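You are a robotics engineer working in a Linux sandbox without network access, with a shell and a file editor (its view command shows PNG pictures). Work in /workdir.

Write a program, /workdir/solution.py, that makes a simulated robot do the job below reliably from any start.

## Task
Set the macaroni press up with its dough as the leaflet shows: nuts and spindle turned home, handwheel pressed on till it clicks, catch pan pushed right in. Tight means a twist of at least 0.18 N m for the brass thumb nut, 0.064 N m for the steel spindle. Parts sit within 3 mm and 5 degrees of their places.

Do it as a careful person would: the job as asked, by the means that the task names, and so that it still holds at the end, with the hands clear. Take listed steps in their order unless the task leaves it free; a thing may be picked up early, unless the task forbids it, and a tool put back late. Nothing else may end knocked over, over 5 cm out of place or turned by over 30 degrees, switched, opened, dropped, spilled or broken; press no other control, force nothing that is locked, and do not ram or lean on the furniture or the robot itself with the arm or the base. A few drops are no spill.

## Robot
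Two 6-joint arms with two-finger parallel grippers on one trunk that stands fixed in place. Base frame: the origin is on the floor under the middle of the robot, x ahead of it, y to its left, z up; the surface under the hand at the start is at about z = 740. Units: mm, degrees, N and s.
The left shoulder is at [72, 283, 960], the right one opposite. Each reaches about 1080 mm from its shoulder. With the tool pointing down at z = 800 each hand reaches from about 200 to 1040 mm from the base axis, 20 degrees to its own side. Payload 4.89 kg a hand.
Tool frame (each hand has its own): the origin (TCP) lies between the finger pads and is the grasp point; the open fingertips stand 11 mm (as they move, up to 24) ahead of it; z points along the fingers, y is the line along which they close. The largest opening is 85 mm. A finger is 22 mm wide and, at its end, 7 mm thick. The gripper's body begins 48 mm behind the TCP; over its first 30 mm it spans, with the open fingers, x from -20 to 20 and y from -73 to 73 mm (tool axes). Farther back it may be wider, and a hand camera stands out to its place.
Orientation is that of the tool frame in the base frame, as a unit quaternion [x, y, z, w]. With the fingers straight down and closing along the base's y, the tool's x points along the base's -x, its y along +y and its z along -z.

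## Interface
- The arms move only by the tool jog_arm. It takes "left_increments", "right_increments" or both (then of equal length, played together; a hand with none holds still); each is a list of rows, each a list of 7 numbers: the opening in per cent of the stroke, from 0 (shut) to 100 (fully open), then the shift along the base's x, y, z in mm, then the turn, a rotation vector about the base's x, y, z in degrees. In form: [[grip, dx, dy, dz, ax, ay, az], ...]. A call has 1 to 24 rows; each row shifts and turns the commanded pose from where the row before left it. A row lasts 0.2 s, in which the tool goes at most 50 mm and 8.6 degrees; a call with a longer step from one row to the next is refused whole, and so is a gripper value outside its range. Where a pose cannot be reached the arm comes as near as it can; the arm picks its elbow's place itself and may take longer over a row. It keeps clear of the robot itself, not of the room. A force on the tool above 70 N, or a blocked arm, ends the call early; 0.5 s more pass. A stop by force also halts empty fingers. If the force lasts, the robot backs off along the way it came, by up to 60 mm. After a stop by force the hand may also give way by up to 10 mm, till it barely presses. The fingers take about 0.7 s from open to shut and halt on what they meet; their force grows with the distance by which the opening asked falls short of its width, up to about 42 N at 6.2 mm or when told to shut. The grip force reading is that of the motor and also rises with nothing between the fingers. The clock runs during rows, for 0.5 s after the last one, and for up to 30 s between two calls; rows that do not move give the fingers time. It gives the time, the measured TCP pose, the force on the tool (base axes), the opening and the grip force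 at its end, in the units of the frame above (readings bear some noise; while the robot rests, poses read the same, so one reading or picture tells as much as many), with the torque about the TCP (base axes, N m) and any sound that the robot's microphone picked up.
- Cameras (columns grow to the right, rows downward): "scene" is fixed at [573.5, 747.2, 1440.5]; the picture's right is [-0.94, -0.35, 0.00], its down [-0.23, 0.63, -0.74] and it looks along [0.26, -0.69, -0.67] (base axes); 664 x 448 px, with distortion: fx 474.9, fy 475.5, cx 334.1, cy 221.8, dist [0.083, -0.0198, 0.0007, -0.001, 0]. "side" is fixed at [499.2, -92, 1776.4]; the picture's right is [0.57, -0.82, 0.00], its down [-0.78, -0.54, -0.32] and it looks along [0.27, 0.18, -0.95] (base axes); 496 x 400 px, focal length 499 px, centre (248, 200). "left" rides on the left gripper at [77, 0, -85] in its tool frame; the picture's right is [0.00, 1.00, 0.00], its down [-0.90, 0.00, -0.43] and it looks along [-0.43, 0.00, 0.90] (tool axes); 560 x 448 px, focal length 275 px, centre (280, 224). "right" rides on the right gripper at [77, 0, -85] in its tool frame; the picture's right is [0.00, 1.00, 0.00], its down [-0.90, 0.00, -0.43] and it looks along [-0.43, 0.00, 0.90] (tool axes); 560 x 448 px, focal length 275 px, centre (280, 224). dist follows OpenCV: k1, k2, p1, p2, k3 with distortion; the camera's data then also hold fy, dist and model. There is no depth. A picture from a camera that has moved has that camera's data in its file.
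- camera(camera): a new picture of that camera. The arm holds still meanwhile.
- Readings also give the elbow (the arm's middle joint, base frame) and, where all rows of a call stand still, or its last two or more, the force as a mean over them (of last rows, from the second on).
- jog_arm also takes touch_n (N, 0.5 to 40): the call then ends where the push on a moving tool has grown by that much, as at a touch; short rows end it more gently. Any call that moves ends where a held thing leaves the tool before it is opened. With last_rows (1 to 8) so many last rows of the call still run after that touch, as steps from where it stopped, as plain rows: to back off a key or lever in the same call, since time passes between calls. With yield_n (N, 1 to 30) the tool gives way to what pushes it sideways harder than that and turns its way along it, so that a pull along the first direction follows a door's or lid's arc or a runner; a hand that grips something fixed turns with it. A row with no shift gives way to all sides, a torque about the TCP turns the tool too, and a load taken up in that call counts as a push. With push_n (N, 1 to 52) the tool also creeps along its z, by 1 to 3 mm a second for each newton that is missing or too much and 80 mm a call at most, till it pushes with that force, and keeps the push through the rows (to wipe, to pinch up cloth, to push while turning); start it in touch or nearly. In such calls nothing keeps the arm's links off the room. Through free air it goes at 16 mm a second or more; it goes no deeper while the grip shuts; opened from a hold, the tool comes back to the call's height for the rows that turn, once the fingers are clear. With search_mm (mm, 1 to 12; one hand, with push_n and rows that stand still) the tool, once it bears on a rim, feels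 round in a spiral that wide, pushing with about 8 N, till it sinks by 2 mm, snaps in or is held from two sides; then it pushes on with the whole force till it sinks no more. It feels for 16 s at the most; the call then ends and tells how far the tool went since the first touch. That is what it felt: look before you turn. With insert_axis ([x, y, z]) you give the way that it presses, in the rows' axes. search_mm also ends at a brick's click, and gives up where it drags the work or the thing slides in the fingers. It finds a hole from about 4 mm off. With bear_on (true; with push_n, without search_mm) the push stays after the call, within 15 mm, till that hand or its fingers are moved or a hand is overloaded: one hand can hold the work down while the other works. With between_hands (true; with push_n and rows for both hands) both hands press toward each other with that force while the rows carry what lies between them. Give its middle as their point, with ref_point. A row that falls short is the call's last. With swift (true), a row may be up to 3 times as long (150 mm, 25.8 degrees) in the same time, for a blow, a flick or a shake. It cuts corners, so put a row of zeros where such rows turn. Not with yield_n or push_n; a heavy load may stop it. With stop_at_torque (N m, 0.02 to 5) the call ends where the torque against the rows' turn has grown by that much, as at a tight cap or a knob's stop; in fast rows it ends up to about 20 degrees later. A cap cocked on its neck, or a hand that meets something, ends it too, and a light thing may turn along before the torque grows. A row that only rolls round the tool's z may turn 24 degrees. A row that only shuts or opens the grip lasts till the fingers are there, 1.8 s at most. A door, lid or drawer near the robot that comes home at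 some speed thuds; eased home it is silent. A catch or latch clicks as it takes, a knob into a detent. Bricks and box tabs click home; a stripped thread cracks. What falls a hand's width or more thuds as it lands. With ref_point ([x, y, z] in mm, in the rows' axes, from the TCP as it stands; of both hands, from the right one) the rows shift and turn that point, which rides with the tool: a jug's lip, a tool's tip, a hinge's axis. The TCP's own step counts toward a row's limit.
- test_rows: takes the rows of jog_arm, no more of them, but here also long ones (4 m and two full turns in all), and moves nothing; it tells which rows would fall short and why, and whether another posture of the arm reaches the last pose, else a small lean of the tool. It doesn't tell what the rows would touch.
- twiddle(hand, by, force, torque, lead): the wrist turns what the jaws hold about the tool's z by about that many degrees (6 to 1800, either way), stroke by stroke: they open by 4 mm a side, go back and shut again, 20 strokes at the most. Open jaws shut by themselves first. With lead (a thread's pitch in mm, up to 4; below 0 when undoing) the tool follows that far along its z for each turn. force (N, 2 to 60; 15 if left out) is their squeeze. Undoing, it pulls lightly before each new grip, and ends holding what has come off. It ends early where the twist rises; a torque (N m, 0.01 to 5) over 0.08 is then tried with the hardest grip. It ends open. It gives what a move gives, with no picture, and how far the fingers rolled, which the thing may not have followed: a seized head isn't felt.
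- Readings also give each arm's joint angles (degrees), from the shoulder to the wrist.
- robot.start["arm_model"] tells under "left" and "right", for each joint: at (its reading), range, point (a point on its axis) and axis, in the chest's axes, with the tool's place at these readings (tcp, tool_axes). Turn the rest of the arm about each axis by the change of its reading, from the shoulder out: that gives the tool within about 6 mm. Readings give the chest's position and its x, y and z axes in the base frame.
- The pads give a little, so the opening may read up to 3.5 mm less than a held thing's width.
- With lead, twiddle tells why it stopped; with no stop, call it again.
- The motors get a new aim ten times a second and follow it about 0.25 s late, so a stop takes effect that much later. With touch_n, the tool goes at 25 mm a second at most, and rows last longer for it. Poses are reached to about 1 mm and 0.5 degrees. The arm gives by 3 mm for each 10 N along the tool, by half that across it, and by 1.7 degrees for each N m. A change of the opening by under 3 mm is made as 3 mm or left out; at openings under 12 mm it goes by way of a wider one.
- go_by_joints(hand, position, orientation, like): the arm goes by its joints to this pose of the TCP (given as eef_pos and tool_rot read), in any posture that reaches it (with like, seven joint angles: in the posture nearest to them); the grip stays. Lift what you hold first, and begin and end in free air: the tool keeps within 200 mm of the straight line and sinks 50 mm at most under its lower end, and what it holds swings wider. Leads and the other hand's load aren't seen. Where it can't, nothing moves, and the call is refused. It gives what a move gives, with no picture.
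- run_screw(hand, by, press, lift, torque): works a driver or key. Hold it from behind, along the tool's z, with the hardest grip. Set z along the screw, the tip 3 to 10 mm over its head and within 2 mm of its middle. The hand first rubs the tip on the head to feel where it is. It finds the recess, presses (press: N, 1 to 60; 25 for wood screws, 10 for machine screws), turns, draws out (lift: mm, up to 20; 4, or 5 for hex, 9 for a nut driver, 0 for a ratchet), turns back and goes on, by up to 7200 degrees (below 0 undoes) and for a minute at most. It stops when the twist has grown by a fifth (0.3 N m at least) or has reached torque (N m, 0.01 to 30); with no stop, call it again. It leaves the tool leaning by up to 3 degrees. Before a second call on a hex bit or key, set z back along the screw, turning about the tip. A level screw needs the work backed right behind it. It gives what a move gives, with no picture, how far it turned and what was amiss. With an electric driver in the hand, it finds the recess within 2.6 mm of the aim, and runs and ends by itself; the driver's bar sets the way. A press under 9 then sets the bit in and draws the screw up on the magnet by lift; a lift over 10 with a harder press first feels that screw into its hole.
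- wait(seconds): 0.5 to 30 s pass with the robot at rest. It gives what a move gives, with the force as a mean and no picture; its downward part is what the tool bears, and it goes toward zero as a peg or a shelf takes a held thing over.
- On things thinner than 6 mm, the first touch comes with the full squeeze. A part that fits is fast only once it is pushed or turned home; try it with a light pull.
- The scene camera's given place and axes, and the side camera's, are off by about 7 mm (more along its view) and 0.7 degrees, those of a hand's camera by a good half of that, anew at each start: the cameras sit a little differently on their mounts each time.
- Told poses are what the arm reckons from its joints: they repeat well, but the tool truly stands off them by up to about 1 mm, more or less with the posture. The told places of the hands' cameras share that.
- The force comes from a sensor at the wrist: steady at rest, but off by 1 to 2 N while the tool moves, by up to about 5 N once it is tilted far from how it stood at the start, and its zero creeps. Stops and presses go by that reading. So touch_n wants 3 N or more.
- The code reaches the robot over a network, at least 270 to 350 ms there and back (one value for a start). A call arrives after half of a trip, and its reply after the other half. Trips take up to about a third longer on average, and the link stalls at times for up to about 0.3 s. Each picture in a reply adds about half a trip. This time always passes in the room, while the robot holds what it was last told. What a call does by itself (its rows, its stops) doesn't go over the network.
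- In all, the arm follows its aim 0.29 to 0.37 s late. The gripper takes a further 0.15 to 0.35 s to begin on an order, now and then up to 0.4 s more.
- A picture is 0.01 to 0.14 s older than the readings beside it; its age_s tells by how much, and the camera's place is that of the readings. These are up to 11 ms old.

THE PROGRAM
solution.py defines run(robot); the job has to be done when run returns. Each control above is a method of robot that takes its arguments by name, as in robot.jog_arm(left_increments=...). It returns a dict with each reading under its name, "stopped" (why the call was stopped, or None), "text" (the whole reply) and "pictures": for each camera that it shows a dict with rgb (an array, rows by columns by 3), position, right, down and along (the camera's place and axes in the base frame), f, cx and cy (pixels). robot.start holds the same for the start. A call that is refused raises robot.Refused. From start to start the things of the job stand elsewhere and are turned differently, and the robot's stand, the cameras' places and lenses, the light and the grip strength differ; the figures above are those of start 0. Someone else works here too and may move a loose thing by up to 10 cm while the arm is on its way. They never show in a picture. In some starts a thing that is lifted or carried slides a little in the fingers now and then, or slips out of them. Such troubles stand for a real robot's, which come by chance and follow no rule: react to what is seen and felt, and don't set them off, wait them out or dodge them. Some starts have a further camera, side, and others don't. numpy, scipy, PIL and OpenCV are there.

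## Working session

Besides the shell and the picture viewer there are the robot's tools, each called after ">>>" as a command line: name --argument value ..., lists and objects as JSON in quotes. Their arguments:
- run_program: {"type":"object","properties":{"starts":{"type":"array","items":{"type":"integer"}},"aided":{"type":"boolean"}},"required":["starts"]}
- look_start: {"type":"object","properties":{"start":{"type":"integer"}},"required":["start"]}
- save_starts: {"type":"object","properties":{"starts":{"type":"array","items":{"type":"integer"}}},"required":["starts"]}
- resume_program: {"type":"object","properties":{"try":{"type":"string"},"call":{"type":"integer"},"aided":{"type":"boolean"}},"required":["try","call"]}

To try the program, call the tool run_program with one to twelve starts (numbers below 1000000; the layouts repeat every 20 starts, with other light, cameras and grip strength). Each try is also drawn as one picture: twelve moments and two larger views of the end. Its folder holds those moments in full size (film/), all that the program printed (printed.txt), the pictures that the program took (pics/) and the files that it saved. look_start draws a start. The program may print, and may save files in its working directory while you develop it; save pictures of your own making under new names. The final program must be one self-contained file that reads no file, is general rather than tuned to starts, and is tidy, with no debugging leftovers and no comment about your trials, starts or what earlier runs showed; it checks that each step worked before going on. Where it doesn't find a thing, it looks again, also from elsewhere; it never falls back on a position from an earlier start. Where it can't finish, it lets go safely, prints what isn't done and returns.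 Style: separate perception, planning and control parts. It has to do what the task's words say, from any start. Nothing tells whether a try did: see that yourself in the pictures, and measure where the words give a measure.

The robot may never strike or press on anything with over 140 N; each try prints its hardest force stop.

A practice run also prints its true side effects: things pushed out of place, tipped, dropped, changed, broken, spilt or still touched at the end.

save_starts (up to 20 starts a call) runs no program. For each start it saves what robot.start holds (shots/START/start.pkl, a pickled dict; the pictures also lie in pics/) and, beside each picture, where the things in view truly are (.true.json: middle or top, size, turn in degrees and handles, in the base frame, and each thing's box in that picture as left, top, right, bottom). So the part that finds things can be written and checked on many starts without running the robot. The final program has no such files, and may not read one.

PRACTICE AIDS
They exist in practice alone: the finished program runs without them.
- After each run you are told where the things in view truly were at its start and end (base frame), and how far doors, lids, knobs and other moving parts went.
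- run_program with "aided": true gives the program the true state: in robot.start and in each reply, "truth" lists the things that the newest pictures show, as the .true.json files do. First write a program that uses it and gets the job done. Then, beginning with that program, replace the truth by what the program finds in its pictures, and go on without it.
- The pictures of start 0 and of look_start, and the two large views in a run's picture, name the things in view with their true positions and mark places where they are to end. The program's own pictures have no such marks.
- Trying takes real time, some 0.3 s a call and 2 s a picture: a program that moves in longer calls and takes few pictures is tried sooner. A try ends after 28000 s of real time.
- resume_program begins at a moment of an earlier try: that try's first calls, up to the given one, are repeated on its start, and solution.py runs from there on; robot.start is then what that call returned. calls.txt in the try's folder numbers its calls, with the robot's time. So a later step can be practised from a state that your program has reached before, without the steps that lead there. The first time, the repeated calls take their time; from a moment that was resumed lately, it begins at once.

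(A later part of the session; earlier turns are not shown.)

```bash
cd /workdir && ls && wc src/*.py && cat src/d_control.py
```

```text
__pycache__
build.sh
cal.pkl
cal4_left.npy
cal4_right.npy
calib_off.py
collect.py
common.py
dev.py
ds.py
ed.py
explore1.py
explore2.py
explore3.py
explore4.py
explore5.py
explore6.py
explore7.py
explore8.py
lay.py
lg.sh
lib0.py
pics
poses.pkl
poses2.pkl
rp.py
runs
shots
solution.py
src
src_v1
src_v2
start0
t1.py
t10.py
t11.py
t12.py
t13.py
t2.py
t20.py
t21.py
t22.py
t23.py
t24.py
t25.py
t26.py
t27.py
t28.py
t3.py
t30.py
t31.py
t32.py
t4.py
t40.py
t41.py
t42.py
t43.py
t44.py
t5.py
t6.py
t7.py
t8.py
t9.py
tools.py
v
x_dough.py
x_dough2.py
x_step.py
z_debug.py
  395  2419 17780 src/a_geometry.py
  369  2351 18458 src/b_perception.py
  355  2351 17817 src/c_planning.py
  625  3199 28941 src/d_control.py
 1744 10320 82996 total


# ======================================================================================
# Control
# ======================================================================================

OPEN = 85.0
PINCH = 43.8  # the opening at which the fingers hold the dough with some 2 N, well under what dents it
SEATED = 4.5  # a part that a picture shows no higher than this over its seat has gone in
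ATTEMPTS = 8


class Setback(Exception):
    """A step went wrong; another attempt may put it right."""


def steps_through(poses):
    return [np.r_[b.p - a.p, turn_between(a.R, b.R)] for a, b in zip(poses, poses[1:])]


def eased_steps(start, end, pace, roll=0.0):
    """Rows of a straight move that begins and ends at half its pace (mm a row)."""
    angle = abs(roll) + np.linalg.norm(turn_between(start.R, end.R @ turn(-UP * roll)))
    length = max(np.linalg.norm(end.p - start.p) / pace, angle / 8.3)
    if length < 0.003:
        return []
    count = int(np.ceil(length))
    shares = np.r_[0, (np.arange(count) + 0.5) / count, 1] if length > 0.3 else [0, 1]
    return steps_through([between(start, end, roll, share) for share in shares])


def pause(rows):
    return [np.zeros(6)] * rows


class Arm:
    """The moves and readings of one arm."""

    def __init__(self, robot, side, scene):
        self.robot, self.side, self.scene = robot, side, scene
        self.outward = 1 if side == "left" else -1
        self.chain, self.camera = Chain(robot.start, side), Camera()
        self.opening, self.grasp, self.sounds = OPEN, None, ""
        self.offset = told_tool_pose(robot.start["pictures"][side]).p - robot.start[side + "_eef_pos"]
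        self._take(robot.start)

    def _take(self, reply):
        self.reply = reply
        self.pose = Pose(self.read("eef_pos") + self.offset, Rotation.from_quat(self.read("tool_rot")).as_matrix())
        self.sounds += str(reply.get("heard") or "")

    def read(self, name):
        return np.array(self.reply[f"{self.side}_{name}"], float)

    @property
    def roll(self):
        return self.chain.sense * self.read("joint angles")[6]

    def look(self):
        picture = self.robot.camera(camera=self.side)["pictures"][self.side]
        return View(picture, self.camera, self.read("gripper_width"))

    def jog(self, steps, **options):
        """Runs rows of shift and turn; tells why they were stopped, if they were."""
        for first in range(0, len(steps), 24):
            rows = [[100 * self.opening / OPEN, *map(float, step)] for step in steps[first:first + 24]]
            self._take(self.robot.jog_arm(**{self.side + "_increments": rows}, **options))
            if self.reply["stopped"]:
                return self.reply["stopped"]
        return None

    def move(self, steps):
        stopped = self.jog(steps)
        if stopped:
            raise Setback(stopped)

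    def set_fingers(self, opening):
        self.opening = float(np.clip(opening, 0, OPEN))
        self.move(pause(1))

    def glide(self, pose, pace=20):
        self.move(eased_steps(self.pose, pose, pace) + pause(2))

    def travel(self, pose):
        """Goes up, across and down to a pose."""
        posture = self.chain.posture(pose)
        if posture is None:
            raise Setback("a pose is out of reach")
        roll = posture[0] - self.roll
        hand = self.grasp.load if self.grasp else hand_spheres(max(self.opening, self.read("gripper_width")))
        rise, fall = plan_route(self.scene, self.chain, self.pose, pose, roll, hand)
        pace = 30 if self.grasp else 45
        self.move(eased_steps(self.pose, rise, pace) + eased_steps(rise, fall, pace, roll)
                  + eased_steps(fall, pose, 22) + pause(2))

    def creep(self, pose, pace=2.0, touch=5.0):
        """Goes toward a pose until something is touched; gives the way that is left."""
        start = self.pose
        angle = np.linalg.norm(turn_between(start.R, pose.R))
        count = int(max(np.linalg.norm(pose.p - start.p) / pace, angle / 2)) + 1
        if not self.jog(steps_through([between(start, pose, 0, i / count) for i in range(count + 1)]), touch_n=touch):
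            self.jog(pause(2))
        return (pose.p - self.pose.p) @ unit(pose.p - start.p)

    def grip_force(self):
        """The middle one of three readings at rest."""
        forces = []
        for _ in range(3):
            self.jog(pause(1))
            forces.append(self.read("finger_force"))
        return np.median(forces)

    def loaded(self):
        """Whether anything is between the fingers, be they shut or only drawn up to the dough."""
        if self.opening:
            return self.read("finger_force") > 1 or self.grip_force() > 0.35
        return self.read("gripper_width") > 8

    def holds(self, grip):
        return self.loaded() and (self.opening > 0 or abs(self.read("gripper_width") - grip.width) < 4.5)

    def park(self):
        self.opening = OPEN
        self.travel(Pose([430, self.outward * 420, 1040], pointing_down()))


class Screwing:
    """Turns a held nut or spindle home, stroke by stroke."""

    FIRST, LAST, UTMOST = -165.0, 135.0, 166.0  # the wrist's roll: a stroke's ends, and its limit in tightening

    def __init__(self, arm, seat):
        self.arm, self.thread, self.grip = arm, seat.thread, arm.grasp.grip
        self.home = arm.scene.stand(seat.pose.p)
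        self.height = (arm.pose @ arm.grasp.hold.inverse()).p[2] - self.home[2]
        self.zero = 0.0

    @property
    def twist(self):
        return self.arm.read("moment")[2] - self.zero

    def _rows(self, angle, size, pitch):
        count = int(np.ceil(abs(angle) / size))
        return [np.r_[-UP * pitch * angle / count / 360, self.arm.pose.axis * angle / count]] * count if count else []

    def _turn(self, rows, **options):
        before = self.arm.roll
        stopped = self.arm.jog(rows, **options)
        self.height -= (self.arm.roll - before) / 360 * self.thread.pitch
        if not self.arm.holds(self.grip):
            raise Setback("it left the fingers while it was turned")
        return stopped

    def catch(self):
        """The first stroke, about the thread's own axis and under a light push; the part has to sink with it."""
        arm, start, height = self.arm, self.arm.pose, self.height
        axis = (start @ arm.grasp.hold.inverse()).p
        poses = [Pose(axis, turn(-UP * angle)) @ start.shifted(-axis) for angle in np.arange(0, self.LAST - arm.roll, 8)]
        self._turn(steps_through(poses) + pause(1), push_n=5, stop_at_torque=2 * self.thread.torque)
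        if start.p[2] - arm.pose.p[2] < 0.7 * (height - self.height) - 0.8:
            raise Setback("the thread does not catch")

    def regrip(self):
        arm, grip = self.arm, self.grip
        pose = Pose(self.home + UP * (max(self.height, 0) + grip.level), pointing_down(arm.pose.yaw + 180))
        back = (arm.roll - self.FIRST + 4) // grip.spins.step * grip.spins.step
        arm.set_fingers(grip.width + 14)
        count = int(np.ceil(back / 23))
        arm.move(eased_steps(arm.pose, pose, 10) + [np.r_[0, 0, 0, UP * back / max(count, 1)]] * count + pause(2))
        self.zero = arm.read("moment")[2]
        arm.set_fingers(0)

    def stroke(self):
        """Turns on, briskly while home is still far; tells whether the twist has risen."""
        pitch, angle = self.thread.pitch, self.LAST - self.arm.roll
        brisk = np.clip((self.height - 1.2) / pitch * 360, 0, angle)
        return self._turn(self._rows(brisk, 20, pitch) + self._rows(angle - brisk, 6, pitch), stop_at_torque=self.thread.snug)

    def tighten(self):
        """Turns on in small steps until the twist that stays at rest is high enough."""
        for _ in range(24):
            if self.arm.roll > self.UTMOST:
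                break
            self._turn(self._rows(self.thread.step, self.thread.step, self.thread.pitch) + pause(2))
            if self.twist >= self.thread.torque:
                return True
        return False

    def drive(self):
        for _ in range(int(max(self.height, 0) / self.thread.pitch * 1.2) + 6):
            self.regrip()
            if self.stroke() and self.tighten():
                if self.height > 4:
                    raise Setback("it is jammed short of home")
                return
        raise Setback("it does not get tight")


class Job:
    def __init__(self, robot):
        self.robot, self.scene = robot, Scene()
        self.left, self.right = self.arms = [Arm(robot, side, self.scene) for side in ("left", "right")]
        self.busy = self.left  # the arm that is over the table
        self.fitters = {}  # for each seat whose part has been taken, the arm that puts it in

    def use(self, arm):
        if self.busy is not arm:
            self.busy.park()
        self.busy = arm
        return arm

    def view_from(self, arm, position, yaw=0.0, lean=0.0):
        arm.opening = OPEN
        arm.travel(plan_look(self.scene, arm.chain, position, pointing_down(yaw, lean)))
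        return arm.look()

    # ---- finding things

    def stand_in(self, view):
        found = search([view], STAND, lattice(np.arange(400, 950, 6), np.arange(-350, 350, 6), [TABLE]))
        return found[0].pose if found and found[0].score > 0.4 else None

    def find_stand(self, arm):
        for x, y in ((700, 0), (600, 120), (780, -120), (520, -120), (800, 150)):
            self.scene.stand = self.stand_in(self.view_from(arm, [x, y * arm.outward, 1045])) or self.scene.stand
            if self.scene.stand:
                return
        raise Setback("the stand is not to be seen")

    def calibrate(self, arm):
        views = []
        for yaw, lean, ahead, z in ((-60, 0, 30, 1000), (0, -12, 70, 1030), (60, 0, 30, 1000)):
            position = self.scene.stand.p * [1, 1, 0] + turn(UP * yaw * arm.outward) @ [ahead, 0, z]
            views.append(self.view_from(arm, position, yaw * arm.outward, lean))
        arm.camera.mount = NOMINAL_MOUNT
        self.scene.stand, support = calibrate(arm.camera, views, self.stand_in(views[1]) or self.scene.stand)
        if support < 0.5:
            self.scene.stand = None
            raise Setback("the stand does not look as it should")

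    def follow_stand(self, arm, view):
        """Brings the stand's pose up to date."""
        covers = self.scene.press()[1:]
        if arm.grasp:
            covers.append((arm.grasp.part.shape, view.tool @ arm.grasp.hold.inverse()))
        slack = six([2, 2, 0.4], [0.02, 0.02, 1])
        pose, support = fit([view], STAND.shape, self.scene.stand, slack, (5, 3, 2, 1.5, 1.5), covers)
        if support < 0.35:
            self.scene.stand = self.stand_in(view) or self.scene.stand
            raise Setback("the stand is not where it was")
        self.scene.stand = pose

    def survey(self, arm, parts, wide=False):
        """Looks over an arm's side of the table for parts."""
        scene = self.scene
        x, y = scene.stand.p[:2]
        spots = [(-50, 330), (110, 300), (30, 170)] + [(-110, 60), (-130, 250), (150, 90), (40, 450)] * wide
        views = [self.view_from(arm, [min(x + ahead, 850), y + aside * arm.outward, 1045]) for ahead, aside in spots]
        scene.views = [view for view in scene.views if view.camera is not arm.camera] + views
        if not scene.leaflet:
            found = search(views, LEAFLET, lattice(np.arange(x + 90, 1100, 5), np.arange(-300, 400, 5), [TABLE]))
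            scene.leaflet = found[0].pose if found and found[0].score > SEEN else None
        cells = scene.cells(np.arange(330, 980, 3), y + arm.outward * np.arange(-60 * wide, 560, 3))
        for part in parts:
            scene.loose = [seen for seen in scene.loose if seen.part is not part or (seen.middle[1] - y) * arm.outward < 0]
            missing = sum(seat.part is part for seat in SEATS if seat not in scene.seated) or 1
            for seen in search(views, part, cells, part.rests + part.fallen * wide, 12)[:missing]:
                if scene.admits(seen) and all(seen.score > other.score or np.linalg.norm(other.middle - seen.middle) > 22
                                              for other in scene.loose):
                    scene.note(seen)

    def known(self, part):
        return max((seen for seen in self.scene.loose if seen.part is part), key=lambda seen: seen.score, default=None)

    def fitter(self, seat):
        """The arm that puts a part in: that of the part's side, unless only the other reaches the seat."""
        seen = self.known(seat.part)
        arms = sorted(self.arms, key=lambda arm: arm.outward * (self.scene.stand.p[1] - seen.middle[1]))
        hover = self.scene.stand(seat.pose.p) + UP * (seat.rest + seat.hover + seat.part.grip.level + 6)
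        return next((arm for arm in arms if arm.chain.reaches(hover)), arms[0])

    def fetcher(self, seen, fitter):
        """The fitter if it reaches a part well, else the arm whose shoulder is nearer."""
        if fitter.chain.reaches(np.r_[seen.middle[:2], 900]):
            return fitter
        return min(self.arms, key=lambda arm: np.linalg.norm(arm.chain.points[0] - seen.middle))

    def locate(self, part):
        """A sighting of a part; where there is none, each side of the table is looked over again."""
        for arm in sorted(self.arms, key=lambda arm: arm is not self.busy):
            if not self.known(part):
                self.survey(self.use(arm), [part], wide=True)
        if not self.known(part):
            raise Setback("it is not to be seen")
        return self.known(part)

    def look_closely(self, arm, seen):
        """Two views from near by, and the sighting that they bear out."""
        scene, part = self.scene, seen.part
        for _ in range(3):
            x, y = seen.pose([0, -20 * (part is PAN), part.height / 2])[:2]
            z = 865 + max(part.height, 55) / 2
            views = [self.view_from(arm, [x, y, z], yaw) for yaw in sorted((-40, 40), key=lambda a: abs(a + arm.roll))]
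            scene.forget(seen)
            for reach in (40 + 30 * (part is PAN), 150):
                found = recognise(views, part, scene.cells(*(middle + np.arange(-reach, reach, 2.5) for middle in (x, y))))
                if scene.admits(found):
                    break
            else:
                break
            near, seen = seen.middle, found
            scene.note(seen)
            if np.linalg.norm(seen.middle - near) < 30:
                return views, seen
        raise Setback("it is not where it was")

    # ---- taking and putting down

    def fetch(self, seat):
        """Gets a part into the hand that is to put it in, by way of the table if need be; gives that arm."""
        for _ in range(4):
            seen = self.locate(seat.part)
            fitter = self.fitter(seat)
            arm = self.use(self.fetcher(seen, fitter))
            if self.take(arm, seen) and arm is fitter:
                self.fitters[seat], arm.sounds = arm, ""
                return arm
            self.put_down(arm, fitter)
        raise Setback("it cannot be stood upright")

    def take(self, arm, seen):
        """Picks a part up; tells whether it is held fit for putting in."""
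        scene, part = self.scene, seen.part
        views, seen = self.look_closely(arm, seen)
        if part is SPINDLE and seen.pose.tilt < 10:
            scene.holder = Pose(seen.pose.p)
        by_handle = part is PAN and seen.pose.tilt < 45
        cost, grasp = (plan_pan_grasp if by_handle else plan_grasp)(scene, arm.chain, seen)
        if cost > 12:
            raise Setback("there is no room to take it")
        arm.opening = grasp.opening
        arm.travel(grasp.tool.shifted(-grasp.tool.axis * STANDOFF))
        views.append(arm.look())
        if fit(views[-1:], part.shape, seen.pose, six(1.5, 2), (4, 3, 2, 1.5))[1] < 0.35:
            raise Setback("it was moved")
        grasp.tool = grasp.tool.shifted(refine(views, part, seen.pose, six([1, 1, 0.3], 0.1), (3, 2, 1.5)).middle - seen.middle)
        if arm.creep(grasp.tool, 4) > 3.5:
            raise Setback("the fingers met something")
        grasp.hold = grasp.hold @ Pose(grasp.tool.inverse()(arm.pose.p) * [1, 0, 1])
        self.grip(arm, grasp)
        scene.forget(seen)
        arm.glide(arm.pose.shifted(UP * (45 if part is SPINDLE else 25)), 10)
        if not arm.holds(grasp.grip):
            raise Setback("it slipped out")
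        return by_handle or not grasp.lean

    def grip(self, arm, grasp):
        if grasp.part is DOUGH:
            self.pinch(arm)
        else:
            arm.set_fingers(0)
        if not arm.holds(grasp.grip):
            raise Setback("the fingers missed it")
        arm.grasp = grasp

    def pinch(self, arm):
        """Draws the fingers up to the dough. Where it gives way too easily, it is later taken across that line."""
        arm.opening = PINCH - 1.5 * self.scene.dented(arm.pose)
        arm.jog(pause(1))
        if 0.35 < arm.grip_force() < 1.3:
            self.scene.dents.append(arm.pose.R[:, 1])
            raise Setback("it gives way in the fingers")

    def check_hold(self, arm, view):
        grasp = arm.grasp
        expected = grasp.hold.inverse()
        squeeze = (arm.read("gripper_width") + 2.2) / 48 if grasp.part is DOUGH else 1
        pose, support = held_pose(view, grasp.part, expected, expected(grasp.grip.middle), squeeze)
        if not arm.holds(grasp.grip):
            raise Setback("it slipped out")
        if support > 0.4:
            grasp.hold = pose.inverse()

    def let_go(self, arm, width, rise=45):
        arm.grasp = None
        arm.set_fingers(width + 14)
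        arm.glide(arm.pose.shifted(-arm.pose.axis * rise), 12)

    def put_down(self, arm, next_arm):
        """Sets the held part down on a free spot, as nearly upright as it can."""
        grasp, part = arm.grasp, arm.grasp.part
        spot = plan_put_down(self.scene, arm.chain, grasp, next_arm.chain)[1]
        if spot is None:
            raise Setback("there is no room to put it down")
        above = UP * (45 if part is SPINDLE else 30)
        arm.travel(spot.shifted(above) @ grasp.hold)
        self.check_hold(arm, arm.look())
        arm.glide(spot.shifted(above * 0.8) @ grasp.hold, 10)
        arm.creep(spot.shifted(-UP * (1 if part is DOUGH else 3)) @ grasp.hold, touch=3)
        self.scene.note(Sighting(part, spot, GUESSED))
        if part is DOUGH:
            self.scene.dents.clear()
        self.let_go(arm, grasp.grip.width + 6 if spot.tilt < 1 else OPEN)

    def free_hand(self, in_place):
        """Puts down what is still held (in place: on whatever is under it), opens the fingers and rises."""
        arm = self.busy
        arm.jog(pause(2))
        if arm.grasp and arm.loaded():
            if not in_place:
                arm.creep(arm.pose.shifted(UP * min(40, HIGHEST - arm.pose.p[2])), 4, 12)
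                self.put_down(arm, arm)
                return
            arm.creep(Pose([*arm.pose.p[:2], TABLE], arm.pose.R), 4, 3)
        if arm.grasp:
            self.scene.note(Sighting(arm.grasp.part, Pose([*arm.pose.p[:2], BOARD]), GUESSED))
        arm.grasp = None
        if arm.pose.p[2] < HIGHEST - 30:
            arm.set_fingers(max(arm.opening, arm.read("gripper_width") + 12))
            arm.creep(arm.pose.shifted(-arm.pose.axis * 30), 4, 12)

    # ---- putting the press together

    def bring(self, arm, seat):
        """Carries the held part to just over its seat and lines it up; gives where it is to be lowered to."""
        scene, grasp = self.scene, arm.grasp
        place = plan_seating(scene, arm.chain, grasp, seat)[1]
        if place is None:
            raise Setback("its place is out of reach")
        for height in sorted({max(seat.hover, OVER_POSTS - place.p[2]), seat.hover}, reverse=True):
            over = arm.chain.within_reach(scene.stand @ place.shifted(UP * height) @ grasp.hold)
            if np.linalg.norm((arm.pose.p - over.p)[:2]) < 60 and np.linalg.norm(turn_between(arm.pose.R, over.R)) < 20:
                arm.glide(over, 15)
            else:
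                arm.travel(over)
            view = arm.look()
            self.check_hold(arm, view)
            self.follow_stand(arm, view)
        arm.glide(scene.stand @ place.shifted(UP * (seat.hover - 2)) @ grasp.hold, 10)
        return scene.stand @ place @ grasp.hold

    def lower(self, arm, seat, tool):
        """Lowers the held part until it bears, feeling round if it stands on a rim; tells whether it went in."""
        if seat.part is DOUGH:
            arm.creep(tool, touch=3)
        else:
            arm.creep(tool.shifted(-UP * (3 if seat.thread else 1)))
            if arm.pose.p[2] - tool.p[2] > seat.leeway:
                arm.jog(pause(3), push_n=10, search_mm=4, insert_axis=[0, 0, -1])
        if not arm.holds(arm.grasp.grip):
            raise Setback("it slipped out")
        return arm.pose.p[2] - tool.p[2] < seat.leeway

    def take_in_place(self, arm, seat, height):
        """Takes hold of a part that stands in line over its seat; gives where it is to be lowered to."""
        scene = self.scene
        grasp = next(grasps(Sighting(seat.part, scene.stand @ seat.pose, GUESSED), seat.part.grip, [0]))[1]
        place = plan_seating(scene, arm.chain, grasp, seat)[1]
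        if place is None:
            raise Setback("its place is out of reach")
        tool = scene.stand @ place @ grasp.hold
        arm.opening = grasp.opening
        arm.travel(tool.shifted(UP * (height - seat.rest + 25)))
        if arm.creep(tool.shifted(UP * (height - seat.rest))) > 3.5:
            raise Setback("the fingers met something")
        self.grip(arm, grasp)
        return tool

    def fasten(self, arm, seat, caught):
        """Screws or presses the lowered part home, if it is one that needs it, and lets go of it."""
        width = arm.grasp.grip.width
        if seat.thread:
            screwing = Screwing(arm, seat)
            if not caught:
                screwing.catch()
            arm.grasp = None
            screwing.drive()
        if seat.part is HANDWHEEL:
            for force in (18, 27, 36, 45):
                if "snap" not in arm.sounds:
                    arm.jog(pause(6), push_n=force)
            if "snap" not in arm.sounds:
                raise Setback("it does not click")
        self.let_go(arm, width, 25)

    def height_over(self, seat):
        """Looks how high a part stands over its seat; None if it is not there."""
        scene, arm = self.scene, self.use(self.fitters[seat])
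        view = self.view_from(arm, scene.stand(seat.pose.p) + UP * (seat.part.height + 45), wrap(arm.pose.yaw + 180))
        self.follow_stand(arm, view)
        return height_over_seat(view, seat, scene.stand, scene.press())

    def put_in(self, seat):
        """Puts a part in, going on from where an earlier attempt has left it."""
        height = self.height_over(seat) if seat in self.fitters else None
        if height is None:
            arm = self.fetch(seat)
            if not any(self.lower(arm, seat, self.bring(arm, seat)) for _ in range(3)):
                raise Setback("it does not go in")
            self.fasten(arm, seat, caught=False)
        elif height > SEATED or seat.thread or seat.part is HANDWHEEL:
            arm = self.fitters[seat]
            tool = self.take_in_place(arm, seat, height)
            if height > seat.rest + seat.leeway and not self.lower(arm, seat, tool):
                raise Setback("it does not go in")
            self.fasten(arm, seat, caught=height < seat.rest - 2)
        height = self.height_over(seat)
        if height is None:
            self.scene.note(Sighting(seat.part, self.scene.stand @ seat.pose, GUESSED))
        if height is None or height > SEATED:
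            raise Setback("it does not sit in its place")
        self.scene.settle(seat)

    def pan_pose(self):
        """Looks where the pan lies between the rails, in the stand's frame; None if it does not."""
        scene, arm = self.scene, self.use(self.fitters[PAN_HOME])
        inward = scene.stand.R[:, 1]
        yaw = np.degrees(np.arctan2(inward[1], inward[0]))
        views = [self.view_from(arm, scene.stand.p - inward * 60 + UP * 260, wrap(yaw + side)) for side in (-30, 30)]
        self.follow_stand(arm, views[-1])
        pose = pan_between_rails(views, scene.stand, scene.press())
        if pose:
            scene.loose = [seen for seen in scene.loose if seen.part is not PAN]
        return pose

    def lay_pan(self):
        """Leads the pan's nose under the deck and sets it down between the rails, unless it is there; gives its pose."""
        laid = self.pan_pose() if PAN_HOME in self.fitters else None
        if laid:
            return laid
        scene, arm = self.scene, self.fetch(PAN_HOME)
        grasp = arm.grasp
        entry = plan_pan_entry(scene, arm.chain, grasp)[1]
        if entry is None:
            raise Setback("its place is out of reach")
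        arm.travel(arm.chain.within_reach(scene.stand @ entry.shifted(UP * (PAN_HOVER + 40)) @ grasp.hold))
        view = arm.look()
        self.check_hold(arm, view)
        self.follow_stand(arm, view)
        arm.glide(scene.stand @ entry.shifted(UP * PAN_HOVER) @ grasp.hold, 10)
        for pose in (entry, PAN_LAID.shifted(UP * PAN_LIFT)):
            if arm.creep(scene.stand @ pose @ grasp.hold, 3) > 4:
                raise Setback("it meets the press")
        arm.creep(scene.stand @ PAN_LAID.shifted(-UP * 2) @ grasp.hold, 1.5, 4)
        arm.grasp = None
        arm.set_fingers(grasp.opening)
        arm.glide(arm.pose.shifted(UP * 40), 10)
        laid = self.pan_pose()
        if not laid:
            scene.note(Sighting(PAN, scene.stand @ PAN_LAID, GUESSED))
            raise Setback("it does not lie between the rails")
        return laid

    def push_pan(self):
        scene = self.scene
        way = 10 - self.lay_pan().p[1]
        plans = [(*plan_pan_push(scene, arm.chain, way), arm) for arm in self.arms]
        cost, home, arm = min(plans, key=lambda plan: plan[0] + 0.1 * (plan[2] is not self.busy))
        if cost > 12:
            raise Setback("there is no room to push it")
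        inward = scene.stand.R[:, 1]
        self.fitters[PAN_HOME] = self.use(arm)
        arm.set_fingers(0)
        arm.travel(home.shifted(UP * 35 - inward * way))
        if arm.creep(home.shifted(-inward * way), 3) > 3:
            raise Setback("the fingers met something")
        if arm.creep(home.shifted(inward * 5), 2, 6) > 7.5:
            arm.creep(home.shifted(inward * 5), 1, 12)
        arm.glide(arm.pose.shifted(-inward * 15), 8)
        arm.glide(arm.pose.shifted(UP * 50), 12)
        pose = self.pan_pose()
        if not pose or pose.p[1] < -1.5:
            raise Setback("it is not right in")
        scene.settle(PAN_HOME)

    # ---- the whole job

    def get_to_know(self, arm, parts):
        self.use(arm)
        if not self.scene.stand:
            self.find_stand(arm)
        self.calibrate(arm)
        self.survey(arm, parts)

    def tried(self, name, step, *arguments):
        """Tells whether a step went through; prints the trouble if it did not."""
        try:
            step(*arguments)
        except (Setback, self.robot.Refused) as trouble:
            print(f"{name}: {trouble}")
            return False
        return True

    def attempt(self, name, step, *arguments):
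        """Repeats a step until it goes through, each time with an empty hand and now and then a fresh look round."""
        for count in range(1, ATTEMPTS + 1):
            if self.tried(name, step, *arguments):
                print(f"{name}: done")
                return
            if not any(self.tried(name, self.free_hand, in_place) for in_place in (False, False, True)):
                break
            if count % 2 == 0 and self.scene.stand:
                self.tried(name, self.survey, self.busy, list(dict.fromkeys(seat.part for seat in self.undone())))
        raise Setback(f"{name}: given up")

    def undone(self):
        return [seat for seat in [*SEATS, PAN_HOME] if seat not in self.scene.seated]

    def assemble(self):
        self.attempt("right side", self.get_to_know, self.right, [BRIDGE, NUT, SPINDLE, HANDWHEEL])
        self.attempt("left side", self.get_to_know, self.left, [DIE, BARREL, DOUGH, PLUNGER, PAN])
        self.attempt("pan found", self.locate, PAN)
        pan_turn = plan_pan_turn(self.scene, self.fitter(PAN_HOME).chain, self.known(PAN))
        for count, seat in enumerate(SEATS):
            if count == pan_turn:
                self.attempt("pan laid ready", self.lay_pan)
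            self.attempt(seat.part.name, self.put_in, seat)
        self.attempt("pan", self.push_pan)


def run(robot):
    job = Job(robot)
    if not job.tried("press", job.assemble):
        print("Not in place:", ", ".join(seat.part.name for seat in job.undone()))
    job.tried("hands clear", job.busy.park)
```

```bash
cd /workdir; ls runs | tail -20; cat lg.sh; cat src/z_debug.py
```

```text
024_start42
024_start59
025_start60
025_start61
025_start62
025_start63
025_start68
025_start72
025_start73
025_start75
026_start101
026_start103
026_start104
026_start107
026_start108
026_start110
026_start113
026_start117
026_start118
026_start119
#!/bin/bash
# lg.sh run from to [pattern to drop]
awk -v a=$2 -v b=$3 '$1+0>=a && $1+0<=b' runs/$1/log.txt | grep -v -E "${4:-XXXX}" | sed -e 's/stopped in row/ROW/; s/(right hand)//; s/(left hand)//; s/  */ /g; s/; the commanded.*//; s/the force on the tool changed by.*/TOUCH/; s/the torque grew.*/TORQUE/' | cut -c1-${W:-170}cat: src/z_debug.py: No such file or directory
```

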